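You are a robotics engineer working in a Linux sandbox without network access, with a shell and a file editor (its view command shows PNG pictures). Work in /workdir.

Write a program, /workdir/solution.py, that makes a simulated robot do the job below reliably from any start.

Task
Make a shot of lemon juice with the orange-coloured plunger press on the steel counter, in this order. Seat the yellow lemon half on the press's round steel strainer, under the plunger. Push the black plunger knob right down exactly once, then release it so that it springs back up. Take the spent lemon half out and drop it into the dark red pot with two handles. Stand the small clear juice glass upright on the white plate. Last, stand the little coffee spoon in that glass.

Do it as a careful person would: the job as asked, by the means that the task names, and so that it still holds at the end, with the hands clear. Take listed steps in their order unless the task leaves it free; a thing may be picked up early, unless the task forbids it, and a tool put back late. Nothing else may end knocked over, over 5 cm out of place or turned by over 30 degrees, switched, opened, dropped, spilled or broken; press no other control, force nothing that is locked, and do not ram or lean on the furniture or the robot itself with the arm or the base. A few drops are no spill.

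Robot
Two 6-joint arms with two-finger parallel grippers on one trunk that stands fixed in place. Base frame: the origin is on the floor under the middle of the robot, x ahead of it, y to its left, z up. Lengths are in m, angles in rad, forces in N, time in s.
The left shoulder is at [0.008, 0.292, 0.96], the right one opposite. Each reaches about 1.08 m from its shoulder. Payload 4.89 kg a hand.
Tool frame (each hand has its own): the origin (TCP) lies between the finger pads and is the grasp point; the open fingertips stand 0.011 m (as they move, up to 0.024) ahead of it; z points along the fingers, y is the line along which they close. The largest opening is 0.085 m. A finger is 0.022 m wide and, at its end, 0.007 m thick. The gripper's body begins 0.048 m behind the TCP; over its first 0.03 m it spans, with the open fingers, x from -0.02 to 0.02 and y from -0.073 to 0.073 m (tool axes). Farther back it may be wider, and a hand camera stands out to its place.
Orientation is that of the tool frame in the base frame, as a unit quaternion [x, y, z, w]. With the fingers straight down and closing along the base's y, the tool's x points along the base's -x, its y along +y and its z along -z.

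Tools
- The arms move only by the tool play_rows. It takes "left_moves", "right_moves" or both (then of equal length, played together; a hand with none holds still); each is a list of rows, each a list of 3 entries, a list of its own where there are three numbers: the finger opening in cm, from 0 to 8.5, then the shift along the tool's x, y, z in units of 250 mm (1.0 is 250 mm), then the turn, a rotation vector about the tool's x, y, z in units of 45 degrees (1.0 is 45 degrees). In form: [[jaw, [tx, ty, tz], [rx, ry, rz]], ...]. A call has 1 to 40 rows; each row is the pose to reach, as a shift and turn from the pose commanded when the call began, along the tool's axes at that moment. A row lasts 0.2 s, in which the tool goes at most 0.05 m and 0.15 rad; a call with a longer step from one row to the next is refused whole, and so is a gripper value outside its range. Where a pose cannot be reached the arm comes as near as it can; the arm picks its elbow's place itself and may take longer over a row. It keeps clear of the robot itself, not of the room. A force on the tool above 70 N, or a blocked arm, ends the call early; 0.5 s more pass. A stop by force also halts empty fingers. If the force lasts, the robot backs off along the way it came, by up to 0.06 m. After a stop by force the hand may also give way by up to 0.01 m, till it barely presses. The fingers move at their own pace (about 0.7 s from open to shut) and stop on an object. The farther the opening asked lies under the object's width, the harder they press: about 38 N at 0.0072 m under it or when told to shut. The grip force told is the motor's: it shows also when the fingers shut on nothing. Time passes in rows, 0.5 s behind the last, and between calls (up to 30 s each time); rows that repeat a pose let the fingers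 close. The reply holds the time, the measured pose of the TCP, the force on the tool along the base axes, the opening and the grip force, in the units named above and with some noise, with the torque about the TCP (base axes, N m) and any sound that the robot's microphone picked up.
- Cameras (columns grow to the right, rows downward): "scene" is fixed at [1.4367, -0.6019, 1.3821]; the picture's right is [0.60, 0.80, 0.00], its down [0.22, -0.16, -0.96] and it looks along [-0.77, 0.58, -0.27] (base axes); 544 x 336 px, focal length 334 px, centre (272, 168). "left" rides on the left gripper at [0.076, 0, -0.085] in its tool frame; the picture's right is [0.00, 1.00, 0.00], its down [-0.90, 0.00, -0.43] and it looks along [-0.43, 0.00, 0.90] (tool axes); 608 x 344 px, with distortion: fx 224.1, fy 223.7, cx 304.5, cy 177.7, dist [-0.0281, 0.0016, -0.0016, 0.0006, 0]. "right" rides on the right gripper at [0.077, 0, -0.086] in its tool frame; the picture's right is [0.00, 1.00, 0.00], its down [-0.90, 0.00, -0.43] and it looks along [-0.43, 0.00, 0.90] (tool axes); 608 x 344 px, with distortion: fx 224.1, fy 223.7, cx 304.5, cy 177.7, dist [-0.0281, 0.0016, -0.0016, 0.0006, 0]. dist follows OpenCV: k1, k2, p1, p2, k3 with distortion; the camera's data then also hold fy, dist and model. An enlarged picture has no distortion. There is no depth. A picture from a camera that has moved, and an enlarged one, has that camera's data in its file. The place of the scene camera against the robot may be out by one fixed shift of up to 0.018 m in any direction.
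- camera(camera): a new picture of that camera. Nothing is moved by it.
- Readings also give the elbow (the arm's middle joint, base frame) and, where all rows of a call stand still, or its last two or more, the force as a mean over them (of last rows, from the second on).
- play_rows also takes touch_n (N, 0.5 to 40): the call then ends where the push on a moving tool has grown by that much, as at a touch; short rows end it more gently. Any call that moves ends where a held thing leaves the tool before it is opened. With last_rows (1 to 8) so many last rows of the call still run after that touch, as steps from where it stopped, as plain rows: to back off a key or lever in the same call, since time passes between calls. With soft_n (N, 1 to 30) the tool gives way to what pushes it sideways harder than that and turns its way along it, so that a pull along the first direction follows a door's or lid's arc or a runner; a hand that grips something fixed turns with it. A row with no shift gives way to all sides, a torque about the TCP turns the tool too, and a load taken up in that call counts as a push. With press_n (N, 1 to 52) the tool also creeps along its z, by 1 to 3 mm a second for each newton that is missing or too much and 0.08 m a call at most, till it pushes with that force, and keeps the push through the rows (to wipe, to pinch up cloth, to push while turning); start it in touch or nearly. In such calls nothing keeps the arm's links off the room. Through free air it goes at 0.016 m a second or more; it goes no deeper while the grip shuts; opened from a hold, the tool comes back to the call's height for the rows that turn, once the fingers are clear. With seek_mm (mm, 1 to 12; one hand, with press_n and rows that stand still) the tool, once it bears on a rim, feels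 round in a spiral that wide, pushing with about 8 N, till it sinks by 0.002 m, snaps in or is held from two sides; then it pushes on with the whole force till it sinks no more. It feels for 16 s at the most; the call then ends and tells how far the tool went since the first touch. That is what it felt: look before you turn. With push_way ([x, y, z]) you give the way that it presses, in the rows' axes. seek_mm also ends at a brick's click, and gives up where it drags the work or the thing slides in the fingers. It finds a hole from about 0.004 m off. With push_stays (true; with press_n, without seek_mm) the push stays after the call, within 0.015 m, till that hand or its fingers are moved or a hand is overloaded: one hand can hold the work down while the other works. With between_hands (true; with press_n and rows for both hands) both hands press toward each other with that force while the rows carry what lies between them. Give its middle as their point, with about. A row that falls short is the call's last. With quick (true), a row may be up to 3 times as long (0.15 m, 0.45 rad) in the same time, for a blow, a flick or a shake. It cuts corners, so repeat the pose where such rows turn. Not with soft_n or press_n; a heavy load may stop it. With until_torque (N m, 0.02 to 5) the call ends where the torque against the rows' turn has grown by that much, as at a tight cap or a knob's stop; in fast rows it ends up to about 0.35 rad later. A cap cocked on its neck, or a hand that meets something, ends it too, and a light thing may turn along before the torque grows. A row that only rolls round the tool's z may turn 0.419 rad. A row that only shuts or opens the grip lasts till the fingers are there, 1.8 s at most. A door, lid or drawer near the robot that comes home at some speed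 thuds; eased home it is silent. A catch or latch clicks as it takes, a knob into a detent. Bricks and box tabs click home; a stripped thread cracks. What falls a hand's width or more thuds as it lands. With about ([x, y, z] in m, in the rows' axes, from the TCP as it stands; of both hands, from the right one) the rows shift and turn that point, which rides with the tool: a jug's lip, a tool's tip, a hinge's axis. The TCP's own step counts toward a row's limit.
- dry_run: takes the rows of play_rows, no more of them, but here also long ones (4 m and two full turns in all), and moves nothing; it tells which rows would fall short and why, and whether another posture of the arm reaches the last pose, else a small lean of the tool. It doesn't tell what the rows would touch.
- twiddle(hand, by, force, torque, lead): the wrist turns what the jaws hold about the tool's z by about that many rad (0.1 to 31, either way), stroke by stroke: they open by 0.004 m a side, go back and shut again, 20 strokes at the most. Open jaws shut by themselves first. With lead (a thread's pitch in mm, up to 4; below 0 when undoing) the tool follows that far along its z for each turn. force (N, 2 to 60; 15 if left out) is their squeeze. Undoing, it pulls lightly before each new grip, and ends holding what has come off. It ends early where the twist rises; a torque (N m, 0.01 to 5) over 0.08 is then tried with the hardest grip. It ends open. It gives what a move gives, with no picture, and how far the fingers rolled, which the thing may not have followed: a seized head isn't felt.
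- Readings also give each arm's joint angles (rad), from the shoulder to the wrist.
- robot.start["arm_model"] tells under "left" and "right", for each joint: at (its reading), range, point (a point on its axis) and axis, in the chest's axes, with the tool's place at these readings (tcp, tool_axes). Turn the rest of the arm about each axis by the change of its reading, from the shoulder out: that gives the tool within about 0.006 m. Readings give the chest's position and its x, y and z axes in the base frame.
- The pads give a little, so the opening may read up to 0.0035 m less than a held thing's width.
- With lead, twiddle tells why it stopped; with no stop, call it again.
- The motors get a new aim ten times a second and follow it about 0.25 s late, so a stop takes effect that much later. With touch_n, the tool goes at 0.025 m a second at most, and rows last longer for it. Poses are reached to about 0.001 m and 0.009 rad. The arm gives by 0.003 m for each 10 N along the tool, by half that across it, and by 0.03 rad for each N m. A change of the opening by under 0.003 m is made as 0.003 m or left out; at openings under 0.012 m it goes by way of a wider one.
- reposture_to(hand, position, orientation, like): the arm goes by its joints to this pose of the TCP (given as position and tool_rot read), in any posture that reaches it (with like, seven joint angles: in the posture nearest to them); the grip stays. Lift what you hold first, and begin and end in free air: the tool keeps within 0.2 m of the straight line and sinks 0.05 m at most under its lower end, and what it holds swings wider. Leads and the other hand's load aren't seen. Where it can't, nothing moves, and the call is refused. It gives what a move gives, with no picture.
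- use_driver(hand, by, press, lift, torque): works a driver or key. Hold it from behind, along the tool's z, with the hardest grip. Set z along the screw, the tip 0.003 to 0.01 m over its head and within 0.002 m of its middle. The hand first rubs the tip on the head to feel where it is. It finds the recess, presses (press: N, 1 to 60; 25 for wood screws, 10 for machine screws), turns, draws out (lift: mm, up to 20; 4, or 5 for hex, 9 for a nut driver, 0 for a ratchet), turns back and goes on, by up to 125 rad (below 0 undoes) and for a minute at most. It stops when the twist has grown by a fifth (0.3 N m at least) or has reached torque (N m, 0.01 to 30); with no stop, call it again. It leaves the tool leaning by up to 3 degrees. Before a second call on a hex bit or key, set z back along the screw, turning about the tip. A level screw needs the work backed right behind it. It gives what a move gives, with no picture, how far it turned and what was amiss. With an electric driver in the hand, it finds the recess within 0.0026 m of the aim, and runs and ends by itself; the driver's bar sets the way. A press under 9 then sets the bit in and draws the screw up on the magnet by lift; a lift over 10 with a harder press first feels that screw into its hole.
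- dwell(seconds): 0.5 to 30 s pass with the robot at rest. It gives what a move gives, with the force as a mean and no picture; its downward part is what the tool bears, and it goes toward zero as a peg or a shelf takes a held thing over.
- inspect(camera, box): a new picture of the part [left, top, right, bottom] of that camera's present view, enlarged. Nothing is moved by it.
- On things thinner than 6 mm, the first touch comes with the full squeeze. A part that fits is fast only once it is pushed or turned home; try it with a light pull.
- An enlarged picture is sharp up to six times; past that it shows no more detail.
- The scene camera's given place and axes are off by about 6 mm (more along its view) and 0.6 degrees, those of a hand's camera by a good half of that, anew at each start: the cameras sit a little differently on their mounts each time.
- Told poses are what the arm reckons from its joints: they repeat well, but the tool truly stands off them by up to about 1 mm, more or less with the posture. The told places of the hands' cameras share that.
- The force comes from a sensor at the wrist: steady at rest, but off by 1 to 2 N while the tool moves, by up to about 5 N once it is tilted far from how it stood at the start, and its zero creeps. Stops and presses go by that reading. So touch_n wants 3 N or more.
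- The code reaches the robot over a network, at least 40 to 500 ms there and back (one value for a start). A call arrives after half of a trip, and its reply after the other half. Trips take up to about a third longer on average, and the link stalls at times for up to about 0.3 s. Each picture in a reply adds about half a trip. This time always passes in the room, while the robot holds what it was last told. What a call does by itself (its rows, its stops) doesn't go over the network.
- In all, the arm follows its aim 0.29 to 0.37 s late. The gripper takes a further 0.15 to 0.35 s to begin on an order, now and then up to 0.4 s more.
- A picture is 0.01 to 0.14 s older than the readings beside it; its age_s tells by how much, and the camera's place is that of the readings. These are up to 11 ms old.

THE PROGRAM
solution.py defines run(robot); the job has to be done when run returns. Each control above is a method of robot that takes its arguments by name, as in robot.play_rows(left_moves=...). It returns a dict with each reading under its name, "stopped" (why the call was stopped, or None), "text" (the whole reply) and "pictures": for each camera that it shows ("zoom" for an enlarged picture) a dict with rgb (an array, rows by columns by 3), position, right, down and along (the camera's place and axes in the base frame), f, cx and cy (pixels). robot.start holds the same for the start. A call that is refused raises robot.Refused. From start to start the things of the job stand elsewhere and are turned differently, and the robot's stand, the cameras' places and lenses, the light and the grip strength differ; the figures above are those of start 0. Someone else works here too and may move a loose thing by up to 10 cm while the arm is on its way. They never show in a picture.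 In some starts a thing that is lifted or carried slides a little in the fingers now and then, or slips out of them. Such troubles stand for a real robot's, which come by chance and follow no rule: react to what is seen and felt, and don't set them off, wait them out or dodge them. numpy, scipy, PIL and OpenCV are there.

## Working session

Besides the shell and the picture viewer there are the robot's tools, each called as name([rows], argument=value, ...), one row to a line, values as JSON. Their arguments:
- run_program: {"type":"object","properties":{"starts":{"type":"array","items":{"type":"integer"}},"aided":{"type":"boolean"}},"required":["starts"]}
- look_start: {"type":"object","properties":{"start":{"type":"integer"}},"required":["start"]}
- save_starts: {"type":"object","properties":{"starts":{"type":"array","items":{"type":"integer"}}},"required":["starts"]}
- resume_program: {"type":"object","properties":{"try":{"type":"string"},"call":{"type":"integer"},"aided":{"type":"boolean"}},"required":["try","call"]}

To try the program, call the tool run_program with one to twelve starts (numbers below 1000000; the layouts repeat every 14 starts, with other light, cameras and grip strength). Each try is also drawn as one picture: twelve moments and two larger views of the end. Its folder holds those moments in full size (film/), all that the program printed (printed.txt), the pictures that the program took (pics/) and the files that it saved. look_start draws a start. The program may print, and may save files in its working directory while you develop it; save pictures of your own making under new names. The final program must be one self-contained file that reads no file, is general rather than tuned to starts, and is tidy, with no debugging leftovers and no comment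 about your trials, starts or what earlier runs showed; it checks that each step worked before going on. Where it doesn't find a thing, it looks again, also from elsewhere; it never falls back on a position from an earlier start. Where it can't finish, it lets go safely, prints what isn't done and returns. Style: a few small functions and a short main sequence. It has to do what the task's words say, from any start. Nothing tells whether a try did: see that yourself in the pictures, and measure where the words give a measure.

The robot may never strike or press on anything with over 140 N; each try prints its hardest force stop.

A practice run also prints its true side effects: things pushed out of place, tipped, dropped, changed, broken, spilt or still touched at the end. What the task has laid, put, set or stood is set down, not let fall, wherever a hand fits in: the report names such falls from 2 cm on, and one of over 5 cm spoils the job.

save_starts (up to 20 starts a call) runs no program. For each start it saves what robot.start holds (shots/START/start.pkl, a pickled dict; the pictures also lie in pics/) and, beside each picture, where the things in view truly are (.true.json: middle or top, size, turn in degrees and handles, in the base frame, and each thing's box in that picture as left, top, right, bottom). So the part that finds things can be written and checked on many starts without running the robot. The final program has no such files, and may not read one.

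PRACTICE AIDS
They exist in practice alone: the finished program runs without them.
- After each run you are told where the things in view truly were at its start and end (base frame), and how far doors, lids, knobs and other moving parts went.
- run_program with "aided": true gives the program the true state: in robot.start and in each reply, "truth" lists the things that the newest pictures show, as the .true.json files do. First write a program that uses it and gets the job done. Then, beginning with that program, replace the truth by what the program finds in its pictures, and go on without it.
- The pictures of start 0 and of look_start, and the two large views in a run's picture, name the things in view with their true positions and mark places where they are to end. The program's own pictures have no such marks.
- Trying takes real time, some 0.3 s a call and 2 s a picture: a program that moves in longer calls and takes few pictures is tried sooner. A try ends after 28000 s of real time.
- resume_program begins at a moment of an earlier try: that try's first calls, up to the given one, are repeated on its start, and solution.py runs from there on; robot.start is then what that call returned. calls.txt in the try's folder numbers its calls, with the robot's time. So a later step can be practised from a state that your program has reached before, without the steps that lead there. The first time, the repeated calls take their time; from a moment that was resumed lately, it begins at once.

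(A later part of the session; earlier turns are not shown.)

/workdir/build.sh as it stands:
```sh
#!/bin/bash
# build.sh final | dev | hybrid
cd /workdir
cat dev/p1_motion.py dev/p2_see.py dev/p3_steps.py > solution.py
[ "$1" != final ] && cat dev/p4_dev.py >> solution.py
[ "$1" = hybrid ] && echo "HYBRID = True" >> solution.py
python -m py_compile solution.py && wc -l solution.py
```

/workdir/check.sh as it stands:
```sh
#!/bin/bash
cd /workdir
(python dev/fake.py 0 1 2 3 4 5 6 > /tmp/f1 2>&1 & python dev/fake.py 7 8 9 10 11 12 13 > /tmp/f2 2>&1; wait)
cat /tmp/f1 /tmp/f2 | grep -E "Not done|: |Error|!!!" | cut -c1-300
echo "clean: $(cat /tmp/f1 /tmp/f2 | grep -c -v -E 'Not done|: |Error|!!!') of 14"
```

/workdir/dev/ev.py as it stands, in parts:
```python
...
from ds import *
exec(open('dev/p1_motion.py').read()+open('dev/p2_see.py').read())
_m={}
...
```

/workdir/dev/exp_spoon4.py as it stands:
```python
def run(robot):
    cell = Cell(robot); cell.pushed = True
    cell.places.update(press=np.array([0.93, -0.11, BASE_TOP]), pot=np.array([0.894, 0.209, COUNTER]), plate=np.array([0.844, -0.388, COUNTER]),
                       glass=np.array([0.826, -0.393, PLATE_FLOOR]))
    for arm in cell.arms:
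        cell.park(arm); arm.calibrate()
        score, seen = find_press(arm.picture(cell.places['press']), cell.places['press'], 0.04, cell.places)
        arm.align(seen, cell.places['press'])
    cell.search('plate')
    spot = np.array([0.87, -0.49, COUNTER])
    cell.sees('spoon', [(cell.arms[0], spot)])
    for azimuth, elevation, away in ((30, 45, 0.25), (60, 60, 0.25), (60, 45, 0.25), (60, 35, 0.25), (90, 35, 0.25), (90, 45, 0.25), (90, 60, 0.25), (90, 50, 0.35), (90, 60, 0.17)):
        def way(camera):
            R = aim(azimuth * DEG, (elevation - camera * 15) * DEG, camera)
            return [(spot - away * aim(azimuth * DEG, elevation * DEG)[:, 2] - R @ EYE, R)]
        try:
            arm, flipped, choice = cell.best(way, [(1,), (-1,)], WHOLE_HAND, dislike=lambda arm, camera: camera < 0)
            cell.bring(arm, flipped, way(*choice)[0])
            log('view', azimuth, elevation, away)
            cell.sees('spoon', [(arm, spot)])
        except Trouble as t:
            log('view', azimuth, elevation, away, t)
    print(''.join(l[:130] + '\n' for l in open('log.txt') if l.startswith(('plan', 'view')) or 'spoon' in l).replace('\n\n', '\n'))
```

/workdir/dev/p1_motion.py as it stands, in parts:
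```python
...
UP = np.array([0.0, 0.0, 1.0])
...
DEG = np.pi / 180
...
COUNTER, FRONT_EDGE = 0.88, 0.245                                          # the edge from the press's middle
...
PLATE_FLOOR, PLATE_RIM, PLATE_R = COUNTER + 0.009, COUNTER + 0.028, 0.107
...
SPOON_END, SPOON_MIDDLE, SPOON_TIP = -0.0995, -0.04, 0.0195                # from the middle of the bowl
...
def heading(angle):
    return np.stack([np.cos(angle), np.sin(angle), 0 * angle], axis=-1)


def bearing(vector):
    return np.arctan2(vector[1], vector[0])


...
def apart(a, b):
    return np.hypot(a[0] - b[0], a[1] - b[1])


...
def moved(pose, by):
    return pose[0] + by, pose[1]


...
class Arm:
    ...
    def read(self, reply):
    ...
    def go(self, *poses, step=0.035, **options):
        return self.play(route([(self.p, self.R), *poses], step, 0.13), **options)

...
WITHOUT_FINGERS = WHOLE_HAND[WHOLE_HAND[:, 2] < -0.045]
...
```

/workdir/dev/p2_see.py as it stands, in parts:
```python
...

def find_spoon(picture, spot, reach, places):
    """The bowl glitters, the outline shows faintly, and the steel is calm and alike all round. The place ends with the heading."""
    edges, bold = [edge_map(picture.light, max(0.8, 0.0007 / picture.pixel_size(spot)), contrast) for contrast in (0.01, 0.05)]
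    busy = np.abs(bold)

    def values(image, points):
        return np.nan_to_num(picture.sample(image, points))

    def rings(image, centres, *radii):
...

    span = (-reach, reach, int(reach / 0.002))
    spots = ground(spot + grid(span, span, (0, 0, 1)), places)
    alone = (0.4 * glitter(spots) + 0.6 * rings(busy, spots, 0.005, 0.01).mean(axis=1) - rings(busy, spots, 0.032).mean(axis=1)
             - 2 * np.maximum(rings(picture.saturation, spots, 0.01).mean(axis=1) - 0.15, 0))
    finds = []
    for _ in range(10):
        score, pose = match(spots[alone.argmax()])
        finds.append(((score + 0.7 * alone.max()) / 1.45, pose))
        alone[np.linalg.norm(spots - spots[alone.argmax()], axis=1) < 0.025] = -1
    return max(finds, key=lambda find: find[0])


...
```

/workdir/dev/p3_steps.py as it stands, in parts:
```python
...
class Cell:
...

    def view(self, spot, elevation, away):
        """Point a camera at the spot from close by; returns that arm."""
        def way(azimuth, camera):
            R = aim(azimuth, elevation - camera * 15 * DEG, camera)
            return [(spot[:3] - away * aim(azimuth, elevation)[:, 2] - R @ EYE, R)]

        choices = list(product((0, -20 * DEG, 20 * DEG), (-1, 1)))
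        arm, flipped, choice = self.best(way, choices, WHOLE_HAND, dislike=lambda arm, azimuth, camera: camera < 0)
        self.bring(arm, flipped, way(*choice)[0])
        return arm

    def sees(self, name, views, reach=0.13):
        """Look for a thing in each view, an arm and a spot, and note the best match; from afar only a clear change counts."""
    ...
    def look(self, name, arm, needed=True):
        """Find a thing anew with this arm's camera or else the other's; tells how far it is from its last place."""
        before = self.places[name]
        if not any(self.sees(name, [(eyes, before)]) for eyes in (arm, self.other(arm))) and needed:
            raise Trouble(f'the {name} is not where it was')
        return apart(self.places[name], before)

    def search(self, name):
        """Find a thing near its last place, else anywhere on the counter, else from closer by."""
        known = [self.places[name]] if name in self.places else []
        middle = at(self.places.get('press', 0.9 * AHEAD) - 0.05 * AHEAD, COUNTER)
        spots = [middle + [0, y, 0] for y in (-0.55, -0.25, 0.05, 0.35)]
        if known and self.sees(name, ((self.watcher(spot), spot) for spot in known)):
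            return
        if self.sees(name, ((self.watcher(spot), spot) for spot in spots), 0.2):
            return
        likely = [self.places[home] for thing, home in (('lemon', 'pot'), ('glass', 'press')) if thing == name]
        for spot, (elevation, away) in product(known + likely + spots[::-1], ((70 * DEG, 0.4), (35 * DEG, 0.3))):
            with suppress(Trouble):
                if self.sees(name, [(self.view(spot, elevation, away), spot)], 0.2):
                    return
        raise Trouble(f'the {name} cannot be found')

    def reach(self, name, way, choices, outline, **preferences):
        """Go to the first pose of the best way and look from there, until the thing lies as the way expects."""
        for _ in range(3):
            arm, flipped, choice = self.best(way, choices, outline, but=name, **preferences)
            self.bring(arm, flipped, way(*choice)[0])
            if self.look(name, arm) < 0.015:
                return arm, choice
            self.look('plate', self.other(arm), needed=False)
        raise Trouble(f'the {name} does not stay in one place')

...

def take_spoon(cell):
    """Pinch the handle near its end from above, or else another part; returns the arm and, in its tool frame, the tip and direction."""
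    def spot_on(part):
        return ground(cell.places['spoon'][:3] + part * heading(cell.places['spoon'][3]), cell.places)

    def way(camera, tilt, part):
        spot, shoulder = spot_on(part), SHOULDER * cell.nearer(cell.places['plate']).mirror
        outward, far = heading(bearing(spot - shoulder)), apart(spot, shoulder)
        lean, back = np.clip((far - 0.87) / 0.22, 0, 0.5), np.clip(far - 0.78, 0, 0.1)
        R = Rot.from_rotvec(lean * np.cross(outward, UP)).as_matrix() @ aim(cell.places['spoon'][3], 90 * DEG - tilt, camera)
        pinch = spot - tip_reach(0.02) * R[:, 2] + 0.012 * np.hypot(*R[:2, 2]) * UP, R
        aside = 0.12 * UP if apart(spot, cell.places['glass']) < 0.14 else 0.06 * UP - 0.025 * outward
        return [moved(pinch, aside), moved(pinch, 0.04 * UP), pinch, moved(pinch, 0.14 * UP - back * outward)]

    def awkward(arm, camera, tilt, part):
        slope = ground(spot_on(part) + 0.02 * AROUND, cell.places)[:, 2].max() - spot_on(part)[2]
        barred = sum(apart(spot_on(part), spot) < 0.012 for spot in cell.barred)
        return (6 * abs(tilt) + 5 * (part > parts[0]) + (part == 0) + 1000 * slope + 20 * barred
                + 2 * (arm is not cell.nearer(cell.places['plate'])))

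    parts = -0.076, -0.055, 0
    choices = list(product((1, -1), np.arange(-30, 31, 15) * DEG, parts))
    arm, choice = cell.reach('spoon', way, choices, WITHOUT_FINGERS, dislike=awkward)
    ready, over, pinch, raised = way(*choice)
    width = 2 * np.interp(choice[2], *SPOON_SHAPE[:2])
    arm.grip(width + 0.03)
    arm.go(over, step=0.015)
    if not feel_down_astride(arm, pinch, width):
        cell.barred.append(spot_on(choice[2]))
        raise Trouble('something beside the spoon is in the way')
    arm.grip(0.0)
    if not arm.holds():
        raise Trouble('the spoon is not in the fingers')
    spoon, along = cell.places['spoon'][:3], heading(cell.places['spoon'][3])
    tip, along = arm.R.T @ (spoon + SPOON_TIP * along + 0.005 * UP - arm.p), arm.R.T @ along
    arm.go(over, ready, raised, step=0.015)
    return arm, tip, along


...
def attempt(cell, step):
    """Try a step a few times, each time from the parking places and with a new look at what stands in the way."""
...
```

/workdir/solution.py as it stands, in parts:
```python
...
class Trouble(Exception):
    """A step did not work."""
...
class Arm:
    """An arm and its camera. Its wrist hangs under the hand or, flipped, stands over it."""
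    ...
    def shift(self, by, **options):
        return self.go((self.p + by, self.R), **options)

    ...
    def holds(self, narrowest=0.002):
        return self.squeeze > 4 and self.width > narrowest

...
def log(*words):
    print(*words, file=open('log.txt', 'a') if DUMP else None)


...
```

```bash
cd /workdir && python - <<'E'
s=open('dev/p3_steps.py').read()
def rep(a,b):
    global s
    assert s.count(a)==1,a
    s=s.replace(a,b)
rep('''    def view(self, spot, elevation, away):
        """Point a camera at the spot from close by; returns that arm."""
        def way(azimuth, camera):
''','''    def view(self, spot, elevation, away, toward=0.0):
        """Point a camera at the spot from close by; returns that arm."""
        def way(aside, camera):
            azimuth = toward + aside
''')
rep("dislike=lambda arm, azimuth, camera: camera < 0)","dislike=lambda arm, aside, camera: camera < 0)")
rep('''        """Find a thing near its last place, else anywhere on the counter, else from closer by."""''',
    '''        """Find a thing near its last place, else anywhere on the counter, else from closer by and under the plate's rim."""''')
rep('''        for spot, (elevation, away) in product(known + likely + spots[::-1], ((70 * DEG, 0.4), (35 * DEG, 0.3))):
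            with suppress(Trouble):
                if self.sees(name, [(self.view(spot, elevation, away), spot)], 0.2):
''','''        views = [(spot, *stance) for spot in known + likely + spots[::-1] for stance in ((70 * DEG, 0.4), (35 * DEG, 0.3))]
        if name == 'spoon':
            views[1:1] = [(self.places['plate'] - PLATE_R * heading(toward), 50 * DEG, 0.22, toward) for toward in np.radians([80, 20, -40])]
        for spot, *stance in views:
            with suppress(Trouble):
                if self.sees(name, [(self.view(spot, *stance), spot)], 0.2):
''')
rep('''    def reach(self, name, way, choices, outline, **preferences):''','''    def reach(self, name, way, choices, outline, hidden=False, **preferences):''')
rep("            if self.look(name, arm) < 0.015:\n                return arm, choice","            if self.look(name, arm, needed=not hidden) < 0.015:\n                return arm, choice")
rep('''def take_spoon(cell):''','''def out_from_the_rim(cell):
    """The shift along the counter that frees the spoon from under the plate's rim."""
    spoon, plate = cell.places['spoon'], cell.places['plate']
    outward = min(spoon[:3] - plate + np.linspace(SPOON_END, SPOON_TIP)[:, None] * heading(spoon[3]), key=np.linalg.norm)
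    return max(0, PLATE_R + 0.035 - np.linalg.norm(outward)) * (spoon[2] < COUNTER + 0.004) * heading(bearing(outward))


def take_spoon(cell):''')
rep('''        return [moved(pinch, aside), moved(pinch, 0.04 * UP), pinch, moved(pinch, 0.14 * UP - back * outward)]
''','''        freed = moved(pinch, 0.002 * UP + out_from_the_rim(cell))
        return [moved(pinch, aside), moved(pinch, 0.04 * UP), pinch, freed, moved(freed, 0.04 * UP), moved(freed, 0.14 * UP - back * outward)]
''')
rep('''    arm, choice = cell.reach('spoon', way, choices, WITHOUT_FINGERS, dislike=awkward)
    ready, over, pinch, raised = way(*choice)
''','''    arm, choice = cell.reach('spoon', way, choices, WITHOUT_FINGERS, at_the_rim(cell.places['spoon'], cell.places), dislike=awkward)
    _, over, pinch, freed, *rise = way(*choice)
''')
rep('''    arm.go(over, ready, raised, step=0.015)
    return arm, tip, along''','''    arm.go(freed, step=0.005, touch_n=6)
    arm.go(*rise, step=0.015)
    return arm, tip, along''')
open('dev/p3_steps.py','w').write(s)
s=open('dev/p2_see.py').read()
rep('''def find_spoon(picture''','''def at_the_rim(bowl, places):
    """There the plate shades the spoon's bowl and may hide it from above."""
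    return bowl[2] < COUNTER + 0.004 and apart(bowl, places['plate']) < PLATE_R + 0.025


def find_spoon(picture''')
rep("finds.append(((score + 0.7 * alone.max()) / 1.45, pose))","finds.append(((score + 0.7 * alone.max()) / 1.45 + 0.12 * at_the_rim(pose, places), pose))")
open('dev/p2_see.py','w').write(s)
E
sed -n '/^def out_from_the_rim/,/^def lay_spoon/p' dev/p3_steps.py; ./check.sh
```

```text
def out_from_the_rim(cell):
    """The shift along the counter that frees the spoon from under the plate's rim."""
    spoon, plate = cell.places['spoon'], cell.places['plate']
    outward = min(spoon[:3] - plate + np.linspace(SPOON_END, SPOON_TIP)[:, None] * heading(spoon[3]), key=np.linalg.norm)
    return max(0, PLATE_R + 0.035 - np.linalg.norm(outward)) * (spoon[2] < COUNTER + 0.004) * heading(bearing(outward))


def take_spoon(cell):
    """Pinch the handle near its end from above, or else another part; returns the arm and, in its tool frame, the tip and direction."""
    def spot_on(part):
        return ground(cell.places['spoon'][:3] + part * heading(cell.places['spoon'][3]), cell.places)

    def way(camera, tilt, part):
        spot, shoulder = spot_on(part), SHOULDER * cell.nearer(cell.places['plate']).mirror
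        outward, far = heading(bearing(spot - shoulder)), apart(spot, shoulder)
        lean, back = np.clip((far - 0.87) / 0.22, 0, 0.5), np.clip(far - 0.78, 0, 0.1)
        R = Rot.from_rotvec(lean * np.cross(outward, UP)).as_matrix() @ aim(cell.places['spoon'][3], 90 * DEG - tilt, camera)
        pinch = spot - tip_reach(0.02) * R[:, 2] + 0.012 * np.hypot(*R[:2, 2]) * UP, R
        aside = 0.12 * UP if apart(spot, cell.places['glass']) < 0.14 else 0.06 * UP - 0.025 * outward
        freed = moved(pinch, 0.002 * UP + out_from_the_rim(cell))
        return [moved(pinch, aside), moved(pinch, 0.04 * UP), pinch, freed, moved(freed, 0.04 * UP), moved(freed, 0.14 * UP - back * outward)]

    def awkward(arm, camera, tilt, part):
        slope = ground(spot_on(part) + 0.02 * AROUND, cell.places)[:, 2].max() - spot_on(part)[2]
        barred = sum(apart(spot_on(part), spot) < 0.012 for spot in cell.barred)
        return (6 * abs(tilt) + 5 * (part > parts[0]) + (part == 0) + 1000 * slope + 20 * barred
                + 2 * (arm is not cell.nearer(cell.places['plate'])))

    parts = -0.076, -0.055, 0
    choices = list(product((1, -1), np.arange(-30, 31, 15) * DEG, parts))
    arm, choice = cell.reach('spoon', way, choices, WITHOUT_FINGERS, at_the_rim(cell.places['spoon'], cell.places), dislike=awkward)
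    _, over, pinch, freed, *rise = way(*choice)
    width = 2 * np.interp(choice[2], *SPOON_SHAPE[:2])
    arm.grip(width + 0.03)
    arm.go(over, step=0.015)
    if not feel_down_astride(arm, pinch, width):
        cell.barred.append(spot_on(choice[2]))
        raise Trouble('something beside the spoon is in the way')
    arm.grip(0.0)
    if not arm.holds():
        raise Trouble('the spoon is not in the fingers')
    spoon, along = cell.places['spoon'][:3], heading(cell.places['spoon'][3])
    tip, along = arm.R.T @ (spoon + SPOON_TIP * along + 0.005 * UP - arm.p), arm.R.T @ along
    arm.go(freed, step=0.005, touch_n=6)
    arm.go(*rise, step=0.015)
    return arm, tip, along


def lay_spoon_in_the_clear(cell, arm, tip, along):
clean: 14 of 14
```

```bash
cd /workdir && python - <<'E'
s=open('dev/p3_steps.py').read()
def rep(a,b):
    global s
    assert s.count(a)==1,a
    s=s.replace(a,b)
rep('''        return [moved(pinch, aside), moved(pinch, 0.04 * UP), pinch, freed, moved(freed, 0.04 * UP), moved(freed, 0.14 * UP - back * outward)]
''','''        rise = [moved(freed, by) for by in (0.04 * UP, aside, 0.14 * UP - back * outward)]
        return [moved(pinch, aside), moved(pinch, 0.04 * UP), pinch, freed, *rise]
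''')
rep("    arm.go(freed, step=0.005, touch_n=6)\n","    arm.shift(freed[0] - pinch[0], step=0.005, touch_n=6)\n")
open('dev/p3_steps.py','w').write(s)
E
./check.sh; python - <<'E'
s=open('/workdir/dev/exp_spoon4.py').read()
s=s[:s.index("    cell.search('plate')")]+"""    cell.places['spoon'] = np.array([0.862, -0.503, COUNTER, 3.1])
    print(attempt(cell, stand_the_spoon_in_the_glass))
    print(''.join(l[:130] + '\\n' for l in open('log.txt') if l.startswith(('plan', 'view')) or 'spoon' in l).replace('\\n\\n', '\\n'))
"""
open('/workdir/dev/exp_spoon5.py','w').write(s)
E
./build.sh dev && cat dev/exp_spoon5.py >> solution.py
```

```text
clean: 14 of 14
1199 solution.py
```

resume_program(try="040_start202", call=329, aided=true)

```text
start 202: the program ran to its end; ended at 886 s after 77 calls; force stops 0; side effects: none; picture: runs/042_start202/film.png
truly, at the start (base frame, m): lemon half middle [0.881, -0.373, 0.902], turned 22.0 degrees; citrus press strainer top [0.93, -0.11, 1.034], turned 90.0 degrees; citrus press plunger middle [0.93, -0.11, 1.193], slid to -0.0 (shut 0.0, open 0.086); enamel pot middle [0.894, 0.209, 0.94], turned 175.0 degrees; small glass middle [0.946, -0.076, 0.942], turned 37.0 degrees; serving platter middle [0.844, -0.388, 0.894], turned 22.0 degrees; coffee spoon middle [0.832, -0.577, 0.885], turned -180.0 degrees
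truly, at the end (base frame, m): citrus press strainer top [0.93, -0.11, 1.034], turned 90.0 degrees; citrus press plunger middle [0.93, -0.11, 1.193], slid to -0.0 (shut 0.0, open 0.086); enamel pot middle [0.894, 0.209, 0.94], turned 175.0 degrees; small glass middle [0.825, -0.393, 0.939], turned 10.0 degrees; serving platter middle [0.844, -0.388, 0.894], turned 22.0 degrees; coffee spoon middle [0.842, -0.396, 0.955], turned 166.0 degrees
truly, parts that move: citrus press plunger slides from 0 (shut) to 86 (open) mm: -0 at the start, -0 to -0 on the way, -0 at the end; napkin drawer slides from 0 (shut) to 400 (open) mm: 0 at the start, 0 to 0 on the way, 0 at the end; toaster cancel button slides from 0 (shut) to 2 (open) mm: -0 at the start, -0 to -0 on the way, -0 at the end; toaster browning dial turns from 0 (shut) to 250 (open) degrees: 100 at the start, 100 to 100 on the way, 100 at the end; alioli pump head slides from 0 (shut) to 30 (open) mm: -0 at the start, -0 to -0 on the way, -0 at the end; brava sauce pump head slides from 0 (shut) to 30 (open) mm: -0 at the start, -0 to -0 on the way, -0 at the end; toaster lever slides from 0 (shut) to 76 (open) mm: -0 at the start, -0 to -0 on the way, -0 at the end
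True
== stand_the_spoon_in_the_glass
PIC 10 spoon r rng=0.73 score=0.81 at=[ 0.943 -0.442  0.88  -0.256] err=[76.5 48.9  1. ] tilt 179 MISSED
PIC 11 spoon r rng=0.77 score=0.59 at=[ 0.871 -0.728  0.88   0.03 ] err= tilt 179 MISSED
PIC 12 spoon r rng=0.76 score=0.52 at=[ 0.981 -0.425  0.88  -1.536] err= tilt 179 MISSED
PIC 13 spoon r rng=0.62 score=0.46 at=[ 0.692 -0.171  0.88  -1.454] err= tilt 179 
PIC 14 spoon l rng=0.78 score=0.86 at=[0.976 0.223 0.88  1.181] err= tilt 179 
plan right False [ 0 57] gaps 0.166 0.366
PIC 16 spoon r rng=0.42 score=0.91 at=[ 0.806 -0.681  0.88  -3.171] err=[ -59.8 -189.8    1. ] tilt 179 MISSED
plan right False [-20  57] gaps 0.024 0.105
PIC 18 spoon r rng=0.23 score=1.20 at=[ 0.858 -0.502  0.88  -3.147] err=[ -8.  -11.5   1. ] tilt 179 WRONG
plan right False [57  0 -4] gaps 0.042 0.102
PIC 21 spoon r rng=0.17 score=0.84 at=[ 0.875 -0.493  0.88   3.101] err=[ 8.8 -1.8  1. ] tilt 179 MISSED
PIC 22 spoon l rng=1.15 score=0.92 at=[ 0.875 -0.472  0.902 -2.613] err=[ 8.6 18.7 23.5] tilt 179 MISSED
plan right False [-10] gaps 0.017 0.086
```

```bash
cd /workdir && cat > dev/exp_drop.py <<'E'


# practice only: drop the lemon and the spoon at random points to exercise the recoveries
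DROPS = dict(seat_the_lemon=1, drop_the_lemon_into_the_pot=1, stand_the_spoon_in_the_glass=2)
FAR = dict(seat_the_lemon=0.42, drop_the_lemon_into_the_pot=0.5, stand_the_spoon_in_the_glass=0.45)
NOW = dict(step='', left=None, rng=None)
_logged_rows, _logged_attempt = Arm.rows, attempt


def dropping_rows(arm, poses, **options):
    if not (arm.holds() and arm.width < 0.055 and DROPS.get(NOW['step'], 0)) or options:
        NOW['left'] = NOW['left'] if arm.holds() else None
        return _logged_rows(arm, poses, **options)
    if NOW['left'] is None:
        NOW['left'] = NOW['rng'].uniform(0.03, FAR[NOW['step']])
    gone = np.cumsum(np.linalg.norm(np.diff([arm.p] + [p for p, _ in poses], axis=0), axis=1))
    if gone[-1] < NOW['left']:
        NOW['left'] -= gone[-1]
        return _logged_rows(arm, poses, **options)
    k = int(np.searchsorted(gone, NOW['left']))
    DROPS[NOW['step']] -= 1
    NOW['left'] = None
    if k:
        reply = _logged_rows(arm, poses[:k])
        if reply['stopped']:
            return reply
    arm.jaw = arm.width + 0.014
    _logged_rows(arm, poses[k:k + 3])
    log('DROPPED at', arm.p.round(3))
    raise Trouble('x')


def attempt(cell, step):
    NOW['step'] = step.__name__
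    NOW['rng'] = NOW['rng'] or np.random.default_rng(int(cell.robot.start['pictures']['left']['rgb'].sum()))
    return _logged_attempt(cell, step)


Arm.rows = dropping_rows
E
./build.sh dev && cat dev/exp_drop.py >> solution.py && python -m py_compile solution.py
```

```text
1199 solution.py
```

run_program(starts=[126,128,130,132,133,134,135,136,137,139], aided=true)

```text
start 126: the program ran to its end; ended at 709 s after 349 calls; force stops 0; side effects: none; picture: runs/043_start126/film.png
truly, at the start (base frame, m): lemon half middle [0.744, -0.206, 0.902], turned -83.0 degrees; citrus press strainer top [0.88, 0.04, 1.034], turned 90.0 degrees; citrus press plunger middle [0.88, 0.04, 1.193], slid to -0.0 (shut 0.0, open 0.086); enamel pot middle [0.774, 0.434, 0.94], turned -40.0 degrees; small glass middle [0.923, 0.05, 0.942], turned -157.0 degrees; serving platter middle [0.739, -0.167, 0.894], turned -83.0 degrees; coffee spoon middle [0.716, -0.408, 0.885], turned 67.0 degrees
truly, at the end (base frame, m): lemon half middle [0.754, 0.412, 0.897], turned -29.0 degrees; citrus press strainer top [0.88, 0.04, 1.034], turned 90.0 degrees; citrus press plunger middle [0.88, 0.04, 1.193], slid to -0.0 (shut 0.0, open 0.086); enamel pot middle [0.774, 0.434, 0.94], turned -40.0 degrees; small glass middle [0.738, -0.172, 0.939], turned 179.0 degrees; serving platter middle [0.737, -0.156, 0.894], turned -80.0 degrees; coffee spoon middle [0.744, -0.171, 0.95], turned -174.0 degrees; heat lamp switch middle [0.869, 0.35, 1.432], turned to -30.0 degrees (shut -30.0, open 30.0)
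truly, parts that move: citrus press plunger slides from 0 (shut) to 86 (open) mm: -0 at the start, -0 to 75.1 on the way, -0 at the end; heat lamp switch turns from -30 (shut) to 30 (open) degrees: -30 at the start, -30 to -30 on the way, -30 at the end; napkin drawer slides from 0 (shut) to 400 (open) mm: 0 at the start, 0 to 0 on the way, 0 at the end; brava sauce pump head slides from 0 (shut) to 30 (open) mm: -0 at the start, -0 to -0 on the way, -0 at the end; dish cupboard left door turns from 0 (shut) to 105 (open) degrees: 0 at the start, 0 to 0 on the way, 0 at the end; roll drawer slides from 0 (shut) to 400 (open) mm: 0 at the start, 0 to 0 on the way, 0 at the end; toaster browning dial turns from 0 (shut) to 250 (open) degrees: 100 at the start, 100 to 100 on the way, 100 at the end
seat the lemon: x
drop the lemon into the pot: x
stand the spoon in the glass: stopped in row 5 (right hand): the held thing left the tool
stand the spoon in the glass: x

start 128: the program ran to its end; ended at 802 s after 431 calls; force stops 0; side effects: none; picture: runs/043_start128/film.png
truly, at the start (base frame, m): lemon half middle [0.759, -0.279, 0.902], turned -166.0 degrees; citrus press strainer top [0.88, -0.06, 1.034], turned 90.0 degrees; citrus press plunger middle [0.88, -0.06, 1.193], slid to -0.0 (shut 0.0, open 0.086); enamel pot middle [0.976, 0.323, 0.94], turned -74.0 degrees; small glass middle [0.902, -0.028, 0.942], turned 121.0 degrees; serving platter middle [0.798, -0.27, 0.894], turned -166.0 degrees; coffee spoon middle [0.875, -0.478, 0.885], turned 114.0 degrees
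truly, at the end (base frame, m): lemon half middle [0.957, 0.313, 0.897], turned -104.0 degrees; citrus press strainer top [0.88, -0.06, 1.034], turned 90.0 degrees; citrus press plunger middle [0.88, -0.06, 1.193], slid to -0.0 (shut 0.0, open 0.086); enamel pot middle [0.976, 0.323, 0.94], turned -74.0 degrees; small glass middle [0.785, -0.273, 0.939], turned 99.0 degrees; serving platter middle [0.798, -0.27, 0.894], turned -166.0 degrees; coffee spoon middle [0.792, -0.274, 0.95], turned 167.0 degrees
truly, parts that move: citrus press plunger slides from 0 (shut) to 86 (open) mm: -0 at the start, -0 to 75 on the way, -0 at the end; brava sauce pump head slides from 0 (shut) to 30 (open) mm: -0 at the start, -0 to -0 on the way, -0 at the end; napkin drawer slides from 0 (shut) to 400 (open) mm: 0 at the start, 0 to 0 on the way, 0 at the end; roll drawer slides from 0 (shut) to 400 (open) mm: 0 at the start, 0 to 0 on the way, 0 at the end; dish cupboard left door turns from 0 (shut) to 105 (open) degrees: 0 at the start, 0 to 0 on the way, 0 at the end; alioli pump head slides from 0 (shut) to 30 (open) mm: -0 at the start, -0 to -0 on the way, -0 at the end; toaster browning dial turns from 0 (shut) to 250 (open) degrees: 100 at the start, 100 to 100 on the way, 100 at the end; toaster lever slides from 0 (shut) to 76 (open) mm: -0 at the start, -0 to -0 on the way, -0 at the end
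seat the lemon: x
drop the lemon into the pot: x
stand the spoon in the glass: x
stand the spoon in the glass: x

start 130: the program ran to its end; ended at 951 s after 463 calls; force stops 0; side effects: none; picture: runs/043_start130/film.png
truly, at the start (base frame, m): lemon half middle [0.711, -0.045, 0.902], turned 117.0 degrees; citrus press strainer top [0.83, 0.19, 1.034], turned 90.0 degrees; citrus press plunger middle [0.83, 0.19, 1.193], slid to -0.0 (shut 0.0, open 0.086); enamel pot middle [0.771, 0.507, 0.94], turned -55.0 degrees; small glass middle [0.787, 0.182, 0.942], turned -18.0 degrees; serving platter middle [0.729, -0.081, 0.894], turned 117.0 degrees; coffee spoon middle [0.776, -0.296, 0.885], turned 32.0 degrees
truly, at the end (base frame, m): lemon half middle [0.798, 0.517, 0.894], turned 151.0 degrees; citrus press strainer top [0.83, 0.19, 1.034], turned 90.0 degrees; citrus press plunger middle [0.83, 0.19, 1.193], slid to -0.0 (shut 0.0, open 0.086); enamel pot middle [0.771, 0.507, 0.94], turned -55.0 degrees; small glass middle [0.735, -0.088, 0.939], turned -69.0 degrees; serving platter middle [0.73, -0.081, 0.894], turned 117.0 degrees; coffee spoon middle [0.741, -0.086, 0.95], turned -149.0 degrees
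truly, parts that move: citrus press plunger slides from 0 (shut) to 86 (open) mm: -0 at the start, -0 to 74.2 on the way, -0 at the end; napkin drawer slides from 0 (shut) to 400 (open) mm: 0 at the start, 0 to 0 on the way, 0 at the end; brava sauce pump head slides from 0 (shut) to 30 (open) mm: -0 at the start, -0 to -0 on the way, -0 at the end; lemon drawer slides from 0 (shut) to 400 (open) mm: 0 at the start, 0 to 0 on the way, 0 at the end; roll drawer slides from 0 (shut) to 400 (open) mm: 0 at the start, 0 to 0 on the way, 0 at the end; alioli pump head slides from 0 (shut) to 30 (open) mm: -0 at the start, -0 to -0 on the way, -0 at the end; toaster browning dial turns from 0 (shut) to 250 (open) degrees: 100 at the start, 100 to 100 on the way, 100 at the end; toaster lever slides from 0 (shut) to 76 (open) mm: -0 at the start, -0 to -0 on the way, -0 at the end
seat the lemon: x
drop the lemon into the pot: x
drop the lemon into the pot: stopped in row 6 (left hand): the held thing left the tool
stand the spoon in the glass: x
stand the spoon in the glass: x

start 132: the program ran to its end; ended at 585 s after 325 calls; force stops 0; side effects: none; picture: runs/043_start132/film.png
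truly, at the start (base frame, m): lemon half middle [0.881, -0.373, 0.902], turned 22.0 degrees; citrus press strainer top [0.93, -0.11, 1.034], turned 90.0 degrees; citrus press plunger middle [0.93, -0.11, 1.193], slid to -0.0 (shut 0.0, open 0.086); enamel pot middle [0.894, 0.209, 0.94], turned 175.0 degrees; small glass middle [0.946, -0.076, 0.942], turned 37.0 degrees; serving platter middle [0.844, -0.388, 0.894], turned 22.0 degrees; coffee spoon middle [0.832, -0.577, 0.885], turned -180.0 degrees
truly, at the end (base frame, m): lemon half middle [0.877, 0.218, 0.897], turned 49.0 degrees; citrus press strainer top [0.93, -0.11, 1.034], turned 90.0 degrees; citrus press plunger middle [0.93, -0.11, 1.193], slid to -0.0 (shut 0.0, open 0.086); enamel pot middle [0.894, 0.209, 0.94], turned 175.0 degrees; small glass middle [0.838, -0.391, 0.939], turned 37.0 degrees; serving platter middle [0.844, -0.388, 0.894], turned 22.0 degrees; coffee spoon middle [0.825, -0.394, 0.954], turned 27.0 degrees
truly, parts that move: citrus press plunger slides from 0 (shut) to 86 (open) mm: -0 at the start, -0 to 75.2 on the way, -0 at the end; napkin drawer slides from 0 (shut) to 400 (open) mm: 0 at the start, 0 to 0 on the way, 0 at the end; brava sauce pump head slides from 0 (shut) to 30 (open) mm: -0 at the start, -0 to -0 on the way, -0 at the end; alioli pump head slides from 0 (shut) to 30 (open) mm: -0 at the start, -0 to -0 on the way, -0 at the end; dish cupboard left door turns from 0 (shut) to 105 (open) degrees: 0 at the start, 0 to 0 on the way, 0 at the end; heat lamp switch turns from -30 (shut) to 30 (open) degrees: -30 at the start, -30 to -30 on the way, -30 at the end; roll drawer slides from 0 (shut) to 400 (open) mm: 0 at the start, 0 to 0 on the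 way, 0 at the end; toaster browning dial turns from 0 (shut) to 250 (open) degrees: 100 at the start, 100 to 100 on the way, 100 at the end
seat the lemon: x
drop the lemon into the pot: x
stand the spoon in the glass: x
stand the spoon in the glass: x

start 133: the program ran to its end; ended at 854 s after 443 calls; force stops 0; side effects: none; picture: runs/043_start133/film.png
truly, at the start (base frame, m): lemon half middle [0.737, -0.219, 0.902], turned 106.0 degrees; citrus press strainer top [0.88, -0.06, 1.034], turned 90.0 degrees; citrus press plunger middle [0.88, -0.06, 1.193], slid to -0.0 (shut 0.0, open 0.086); enamel pot middle [0.796, 0.448, 0.94], turned 98.0 degrees; small glass middle [0.88, -0.06, 0.942], turned -90.0 degrees; serving platter middle [0.748, -0.258, 0.894], turned 106.0 degrees; coffee spoon middle [0.839, -0.545, 0.885], turned -131.0 degrees
truly, at the end (base frame, m): citrus press strainer top [0.88, -0.06, 1.034], turned 90.0 degrees; citrus press plunger middle [0.88, -0.06, 1.193], slid to -0.0 (shut 0.0, open 0.086); enamel pot middle [0.796, 0.448, 0.94], turned 98.0 degrees; small glass middle [0.738, -0.259, 0.939], turned -90.0 degrees; serving platter middle [0.748, -0.259, 0.894], turned 105.0 degrees; coffee spoon middle [0.744, -0.259, 0.95], turned 179.0 degrees
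truly, parts that move: citrus press plunger slides from 0 (shut) to 86 (open) mm: -0 at the start, -0 to 75.1 on the way, -0 at the end; brava sauce pump head slides from 0 (shut) to 30 (open) mm: -0 at the start, -0 to -0 on the way, -0 at the end; napkin drawer slides from 0 (shut) to 400 (open) mm: 0 at the start, 0 to 0 on the way, 0 at the end; roll drawer slides from 0 (shut) to 400 (open) mm: 0 at the start, 0 to 0 on the way, 0 at the end; alioli pump head slides from 0 (shut) to 30 (open) mm: -0 at the start, -0 to -0 on the way, -0 at the end; toaster browning dial turns from 0 (shut) to 250 (open) degrees: 100 at the start, 100 to 100 on the way, 100 at the end; toaster lever slides from 0 (shut) to 76 (open) mm: -0 at the start, -0 to -0 on the way, -0 at the end; toaster cancel button slides from 0 (shut) to 2 (open) mm: -0 at the start, -0 to -0 on the way, -0 at the end
seat the lemon: x
drop the lemon into the pot: x
stand the spoon in the glass: stopped in row 9 (right hand): the held thing left the tool
stand the spoon in the glass: the spoon is not in the fingers
stand the spoon in the glass: x
stand the spoon in the glass: the spoon has to be taken another way

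start 134: the program ran to its end; ended at 668 s after 367 calls; force stops 0; side effects: none; picture: runs/043_start134/film.png
truly, at the start (base frame, m): lemon half middle [0.864, -0.049, 0.902], turned 79.0 degrees; citrus press strainer top [0.98, 0.09, 1.034], turned 90.0 degrees; citrus press plunger middle [0.98, 0.09, 1.193], slid to -0.0 (shut 0.0, open 0.086); enamel pot middle [0.898, 0.327, 0.94], turned 34.0 degrees; small glass middle [0.933, 0.098, 0.942], turned 11.0 degrees; serving platter middle [0.856, -0.088, 0.894], turned 79.0 degrees; coffee spoon middle [0.846, -0.351, 0.885], turned -83.0 degrees
truly, at the end (base frame, m): lemon half middle [0.926, 0.329, 0.895], turned 25.0 degrees; citrus press strainer top [0.98, 0.09, 1.034], turned 90.0 degrees; citrus press plunger middle [0.98, 0.09, 1.193], slid to -0.0 (shut 0.0, open 0.086); enamel pot middle [0.898, 0.327, 0.94], turned 34.0 degrees; small glass middle [0.844, -0.094, 0.939], turned -15.0 degrees; serving platter middle [0.856, -0.088, 0.894], turned 78.0 degrees; coffee spoon middle [0.85, -0.091, 0.95], turned -156.0 degrees
truly, parts that move: citrus press plunger slides from 0 (shut) to 86 (open) mm: -0 at the start, -0 to 73.5 on the way, -0 at the end; napkin drawer slides from 0 (shut) to 400 (open) mm: 0 at the start, 0 to 0 on the way, 0 at the end; brava sauce pump head slides from 0 (shut) to 30 (open) mm: -0 at the start, -0 to -0 on the way, -0 at the end; roll drawer slides from 0 (shut) to 400 (open) mm: 0 at the start, 0 to 0 on the way, 0 at the end; lemon drawer slides from 0 (shut) to 400 (open) mm: 0 at the start, 0 to 0 on the way, 0 at the end; dish cupboard left door turns from 0 (shut) to 105 (open) degrees: 0 at the start, 0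 to 0 on the way, 0 at the end; alioli pump head slides from 0 (shut) to 30 (open) mm: -0 at the start, -0 to -0 on the way, -0 at the end
seat the lemon: x
drop the lemon into the pot: x
stand the spoon in the glass: x
stand the spoon in the glass: x

start 135: the program ran to its end; ended at 1062 s after 561 calls; force stops 1, the hardest at 70 N; side effects: none; picture: runs/043_start135/film.png
truly, at the start (base frame, m): lemon half middle [0.896, -0.185, 0.902], turned -102.0 degrees; citrus press strainer top [0.83, 0.04, 1.034], turned 90.0 degrees; citrus press plunger middle [0.83, 0.04, 1.193], slid to -0.0 (shut 0.0, open 0.086); enamel pot middle [0.738, 0.29, 0.94], turned 166.0 degrees; small glass middle [0.83, 0.04, 0.942], turned -90.0 degrees; serving platter middle [0.904, -0.146, 0.894], turned -102.0 degrees; coffee spoon middle [0.793, -0.361, 0.885], turned -58.0 degrees
truly, at the end (base frame, m): lemon half middle [0.703, 0.258, 0.897], turned -145.0 degrees; citrus press strainer top [0.83, 0.04, 1.034], turned 90.0 degrees; citrus press plunger middle [0.83, 0.04, 1.193], slid to -0.0 (shut 0.0, open 0.086); enamel pot middle [0.738, 0.29, 0.94], turned 166.0 degrees; small glass middle [0.899, -0.151, 0.939], turned -93.0 degrees; serving platter middle [0.907, -0.148, 0.894], turned -103.0 degrees; coffee spoon middle [0.737, 0.029, 0.885], turned -94.0 degrees; heat lamp switch middle [0.819, 0.35, 1.432], turned to -30.0 degrees (shut -30.0, open 30.0)
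truly, parts that move: citrus press plunger slides from 0 (shut) to 86 (open) mm: -0 at the start, -0 to 75.2 on the way, -0 at the end; heat lamp switch turns from -30 (shut) to 30 (open) degrees: -30 at the start, -30 to -30 on the way, -30 at the end; napkin drawer slides from 0 (shut) to 400 (open) mm: 0 at the start, 0 to 0 on the way, 0 at the end; alioli pump head slides from 0 (shut) to 30 (open) mm: -0 at the start, -0 to -0 on the way, -0 at the end; brava sauce pump head slides from 0 (shut) to 30 (open) mm: -0 at the start, -0 to -0 on the way, -0 at the end; roll drawer slides from 0 (shut) to 400 (open) mm: 0 at the start, 0 to 0 on the way, 0 at the end; dish cupboard left door turns from 0 (shut) to 105 (open) degrees: 0 at the start, 0 to 0 on the way, 0 at the end; toaster browning dial turns from 0 (shut) to 250 (open) degrees: 100 at the start, 100 to 100 on the way, 100 at the end
seat the lemon: x
seat the lemon: something is in the way
drop the lemon into the pot: stopped in row 3 (left hand): the held thing left the tool
drop the lemon into the pot: x
stand the spoon in the glass: stopped in row 11 (right hand): the held thing left the tool
stand the spoon in the glass: the spoon is not in the fingers
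stand the spoon in the glass: x
stand the spoon in the glass: x
stand the spoon in the glass: the spoon is not in the fingers
stand the spoon in the glass: the spoon is not in the fingers
stand the spoon in the glass: the spoon is not in the fingers
Not done: stand the spoon in the glass

start 136: the program ran to its end; ended at 685 s after 324 calls; force stops 0; side effects: none; picture: runs/043_start136/film.png
truly, at the start (base frame, m): lemon half middle [1.022, -0.218, 0.902], turned 9.0 degrees; citrus press strainer top [0.93, -0.01, 1.034], turned 90.0 degrees; citrus press plunger middle [0.93, -0.01, 1.193], slid to -0.0 (shut 0.0, open 0.086); enamel pot middle [0.866, 0.32, 0.94], turned -103.0 degrees; small glass middle [0.93, -0.01, 0.942], turned -90.0 degrees; serving platter middle [0.982, -0.225, 0.894], turned 9.0 degrees; coffee spoon middle [0.894, -0.507, 0.885], turned 38.0 degrees
truly, at the end (base frame, m): lemon half middle [0.891, 0.312, 0.898], turned 53.0 degrees; citrus press strainer top [0.93, -0.01, 1.034], turned 90.0 degrees; citrus press plunger middle [0.93, -0.01, 1.193], slid to -0.0 (shut 0.0, open 0.086); enamel pot middle [0.866, 0.32, 0.94], turned -103.0 degrees; small glass middle [0.963, -0.225, 0.939], turned -115.0 degrees; serving platter middle [0.982, -0.225, 0.894], turned 9.0 degrees; coffee spoon middle [0.969, -0.225, 0.95], turned -172.0 degrees
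truly, parts that move: citrus press plunger slides from 0 (shut) to 86 (open) mm: -0 at the start, -0 to 73.8 on the way, -0 at the end; napkin drawer slides from 0 (shut) to 400 (open) mm: 0 at the start, 0 to 0 on the way, 0 at the end; brava sauce pump head slides from 0 (shut) to 30 (open) mm: -0 at the start, -0 to -0 on the way, -0 at the end; alioli pump head slides from 0 (shut) to 30 (open) mm: -0 at the start, -0 to -0 on the way, -0 at the end; roll drawer slides from 0 (shut) to 400 (open) mm: 0 at the start, 0 to 0 on the way, 0 at the end; toaster browning dial turns from 0 (shut) to 250 (open) degrees: 100 at the start, 100 to 100 on the way, 100 at the end; toaster lever slides from 0 (shut) to 76 (open) mm: -0 at the start, -0 to -0 on the way, -0 at the end; dish cupboard left door turns from 0 (shut) to 105 (open) degrees: 0 at the start, 0 to 0 on the way, 0 at the end
seat the lemon: x
stand the spoon in the glass: x
stand the spoon in the glass: x

start 137: the program ran to its end; ended at 419 s after 234 calls; force stops 0; side effects: none; picture: runs/043_start137/film.png
truly, at the start (base frame, m): lemon half middle [0.696, -0.289, 0.902], turned 8.0 degrees; citrus press strainer top [0.78, 0.04, 1.034], turned 90.0 degrees; citrus press plunger middle [0.78, 0.04, 1.193], slid to -0.0 (shut 0.0, open 0.086); enamel pot middle [0.742, 0.428, 0.94], turned -82.0 degrees; small glass middle [0.797, 0.076, 0.942], turned -149.0 degrees; serving platter middle [0.656, -0.295, 0.894], turned 8.0 degrees; coffee spoon middle [0.585, -0.48, 0.884], turned 1.0 degrees
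truly, at the end (base frame, m): lemon half middle [0.726, 0.304, 0.986], turned 48.0 degrees; citrus press strainer top [0.78, 0.04, 1.034], turned 90.0 degrees; citrus press plunger middle [0.78, 0.04, 1.193], slid to -0.0 (shut 0.0, open 0.086); enamel pot middle [0.742, 0.428, 0.94], turned -82.0 degrees; small glass middle [0.785, 0.039, 0.942], turned -148.0 degrees; serving platter middle [0.656, -0.295, 0.894], turned 8.0 degrees; coffee spoon middle [0.585, -0.48, 0.884], turned 1.0 degrees; heat lamp switch middle [0.769, 0.35, 1.432], turned to -30.0 degrees (shut -30.0, open 30.0)
truly, parts that move: citrus press plunger slides from 0 (shut) to 86 (open) mm: -0 at the start, -0 to 74.2 on the way, -0 at the end; heat lamp switch turns from -30 (shut) to 30 (open) degrees: -30 at the start, -30 to -30 on the way, -30 at the end; napkin drawer slides from 0 (shut) to 400 (open) mm: 0 at the start, 0 to 0 on the way, 0 at the end; brava sauce pump head slides from 0 (shut) to 30 (open) mm: -0 at the start, -0 to -0 on the way, -0 at the end; alioli pump head slides from 0 (shut) to 30 (open) mm: -0 at the start, -0 to -0 on the way, -0 at the end; dish cupboard left door turns from 0 (shut) to 105 (open) degrees: 0 at the start, 0 to 0 on the way, 0 at the end; roll drawer slides from 0 (shut) to 400 (open) mm: 0 at the start, 0 to 0 on the way, 0 at the end
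seat the lemon: x
drop the lemon into the pot: x
drop the lemon into the pot: the lemon is not where it was
drop the lemon into the pot: there is no clear way to reach it
drop the lemon into the pot: there is no clear way to reach it
drop the lemon into the pot: there is no clear way to reach it
drop the lemon into the pot: there is no clear way to reach it
drop the lemon into the pot: there is no clear way to reach it
Not done: drop the lemon into the pot
Not done: stand the glass on the plate
Not done: stand the spoon in the glass

start 139: the program ran to its end; ended at 808 s after 333 calls; force stops 0; side effects: none; picture: runs/043_start139/film.png
truly, at the start (base frame, m): lemon half middle [0.806, -0.121, 0.902], turned -162.0 degrees; citrus press strainer top [0.93, 0.09, 1.034], turned 90.0 degrees; citrus press plunger middle [0.93, 0.09, 1.193], slid to -0.0 (shut 0.0, open 0.086); enamel pot middle [0.956, 0.396, 0.94], turned 1.0 degrees; small glass middle [0.896, 0.075, 0.942], turned 98.0 degrees; serving platter middle [0.844, -0.109, 0.894], turned -162.0 degrees; coffee spoon middle [0.901, -0.382, 0.885], turned -116.0 degrees
truly, at the end (base frame, m): lemon half middle [0.928, 0.091, 1.047], turned 155.0 degrees; citrus press strainer top [0.93, 0.09, 1.034], turned 90.0 degrees; citrus press plunger middle [0.93, 0.09, 1.193], slid to -0.0 (shut 0.0, open 0.086); enamel pot middle [0.956, 0.396, 0.94], turned 1.0 degrees; small glass middle [0.933, 0.089, 0.942], turned 98.0 degrees; serving platter middle [0.813, -0.188, 0.894], turned -162.0 degrees; coffee spoon middle [0.901, -0.382, 0.885], turned -116.0 degrees
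truly, parts that move: citrus press plunger slides from 0 (shut) to 86 (open) mm: -0 at the start, -0 to -0 on the way, -0 at the end; napkin drawer slides from 0 (shut) to 400 (open) mm: 0 at the start, 0 to 0 on the way, 0 at the end; brava sauce pump head slides from 0 (shut) to 30 (open) mm: -0 at the start, -0 to -0 on the way, -0 at the end; alioli pump head slides from 0 (shut) to 30 (open) mm: -0 at the start, -0 to -0 on the way, -0 at the end
seat the lemon: x
seat the lemon: the lemon does not lie on the middle of the strainer
seat the lemon: the lemon does not stay in one place
seat the lemon: the lemon does not stay in one place
seat the lemon: the lemon does not stay in one place
seat the lemon: the lemon does not stay in one place
seat the lemon: the lemon does not stay in one place
Not done: seat the lemon
Not done: push the plunger once
Not done: see the juice and the plunger up
Not done: drop the lemon into the pot
Not done: stand the glass on the plate
Not done: stand the spoon in the glass
```

```bash
cd /workdir && ./build.sh final && echo "--- 139" && awk '/== seat_the/{f=1} f' runs/043_start139/log.txt | grep -E "^PIC|^plan|DROPPED|==" | grep -v -E "fingers|pot " | cut -c1-130 | head -40
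```

```text
1093 solution.py
--- 139
== seat_the_lemon
PIC 27 plate r rng=0.73 score=2.00 at=[ 0.841 -0.112  0.88 ] err=[-3.3 -2.8  0. ]  
PIC 29 lemon r rng=0.67 score=0.02 at=[ 0.81  -0.592  0.88 ] err=  
PIC 30 lemon r rng=0.70 score=2.75 at=[ 0.811 -0.12   0.889] err=[5.4 0.8 0. ]  
PIC 31 lemon l rng=0.79 score=0.14 at=[ 0.761 -0.075  0.9  ] err=[-44.9  45.7  10.9]  
PIC 32 lemon l rng=0.67 score=0.00 at=[0.841 0.451 0.88 ] err=  
plan right False [ 0 10] gaps 0.011 0.081
PIC 34 lemon r rng=0.23 score=2.79 at=[ 0.807 -0.12   0.889] err=[0.8 1.1 0. ]  
DROPPED at [0.805 0.043 1.072]
PIC 35 plate r rng=0.74 score=1.99 at=[ 0.843 -0.11   0.88 ] err=[-1.1 -1.4  0. ]  
PIC 37 lemon r rng=0.76 score=0.33 at=[ 0.774 -0.003  0.88 ] err=[-28.6 -49.2   0. ] tilt 180 
PIC 38 lemon r rng=0.63 score=0.03 at=[ 0.754 -0.568  0.88 ] err= tilt 180 
PIC 39 lemon r rng=0.80 score=1.02 at=[0.809 0.046 0.88 ] err=[5.7 0.3 0. ] tilt 180 
PIC 40 lemon l rng=0.77 score=2.27 at=[0.824 0.021 0.88 ] err=[ 21.1 -24.7   0. ] tilt 180 WRONG
PIC 41 lemon l rng=0.68 score=0.00 at=[0.867 0.448 0.88 ] err= tilt 180 
plan left False [-50 -30] gaps 0.011 0.048
PIC 43 lemon l rng=0.22 score=1.41 at=[0.799 0.044 0.88 ] err=[-3.9 -1.8  0. ] tilt 180 
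PIC 44 plate r rng=0.74 score=1.99 at=[ 0.843 -0.111  0.88 ] err=[-1.1 -2.1  0. ]  
plan left False [-30 -30] gaps 0.011 0.069
PIC 46 lemon l rng=0.23 score=1.46 at=[0.814 0.045 0.88 ] err=[11.1 -1.1  0. ] tilt 180 
PIC 47 plate r rng=0.73 score=1.99 at=[ 0.841 -0.111  0.88 ] err=[-3.3 -2.1  0. ]  
plan left False [-30 -30] gaps 0.011 0.06
PIC 49 lemon l rng=0.23 score=1.41 at=[0.812 0.044 0.88 ] err=[ 8.5 -1.8  0. ] tilt 180 
PIC 50 lemon l rng=0.23 score=1.43 at=[0.95  0.082 1.034] err=[22.4 -8.7  0. ] tilt 180 WRONG
PIC 51 plate r rng=0.68 score=2.00 at=[ 0.811 -0.193  0.88 ] err=[-2.4 -5.1  0. ]  
PIC 53 lemon l rng=0.78 score=1.32 at=[0.969 0.058 1.034] err=[ 41.4 -32.7   0. ] tilt 180 WRONG
plan right False [60 40] gaps 0.011 0.118
PIC 55 lemon r rng=0.23 score=1.47 at=[0.935 0.111 1.034] err=[ 7.4 20.3  0. ] tilt 180 WRONG
PIC 56 plate l rng=0.91 score=1.76 at=[ 0.812 -0.188  0.88 ] err=[-1.   0.2  0. ]  
plan left False [-50 -30] gaps 0.011 0.095
PIC 58 lemon l rng=0.24 score=1.13 at=[0.938 0.073 1.034] err=[ 10.4 -18.2   0. ] tilt 180 WRONG
PIC 59 plate r rng=0.68 score=2.00 at=[ 0.815 -0.192  0.88 ] err=[ 1.7 -3.8  0. ]  
plan right False [60 40] gaps 0.011 0.12
PIC 61 lemon r rng=0.24 score=1.51 at=[0.937 0.113 1.034] err=[ 8.7 21.6  0. ] tilt 180 WRONG
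PIC 62 plate l rng=0.91 score=1.78 at=[ 0.812 -0.187  0.88 ] err=[-1.  1.  0.]  
PIC 63 plate r rng=0.68 score=2.00 at=[ 0.812 -0.194  0.88 ] err=[-1.2 -5.9  0. ]  
PIC 65 lemon l rng=0.78 score=1.32 at=[0.97  0.059 1.034] err=[ 42. -32.   0.] tilt 180 WRONG
plan right False [60 40] gaps 0.011 0.12
PIC 67 lemon r rng=0.25 score=1.68 at=[0.933 0.114 1.034] err=[ 4.7 23.   0. ] tilt 180 WRONG
PIC 68 plate l rng=0.91 score=1.83 at=[ 0.812 -0.188  0.88 ] err=[-1.   0.2  0. ]  
```

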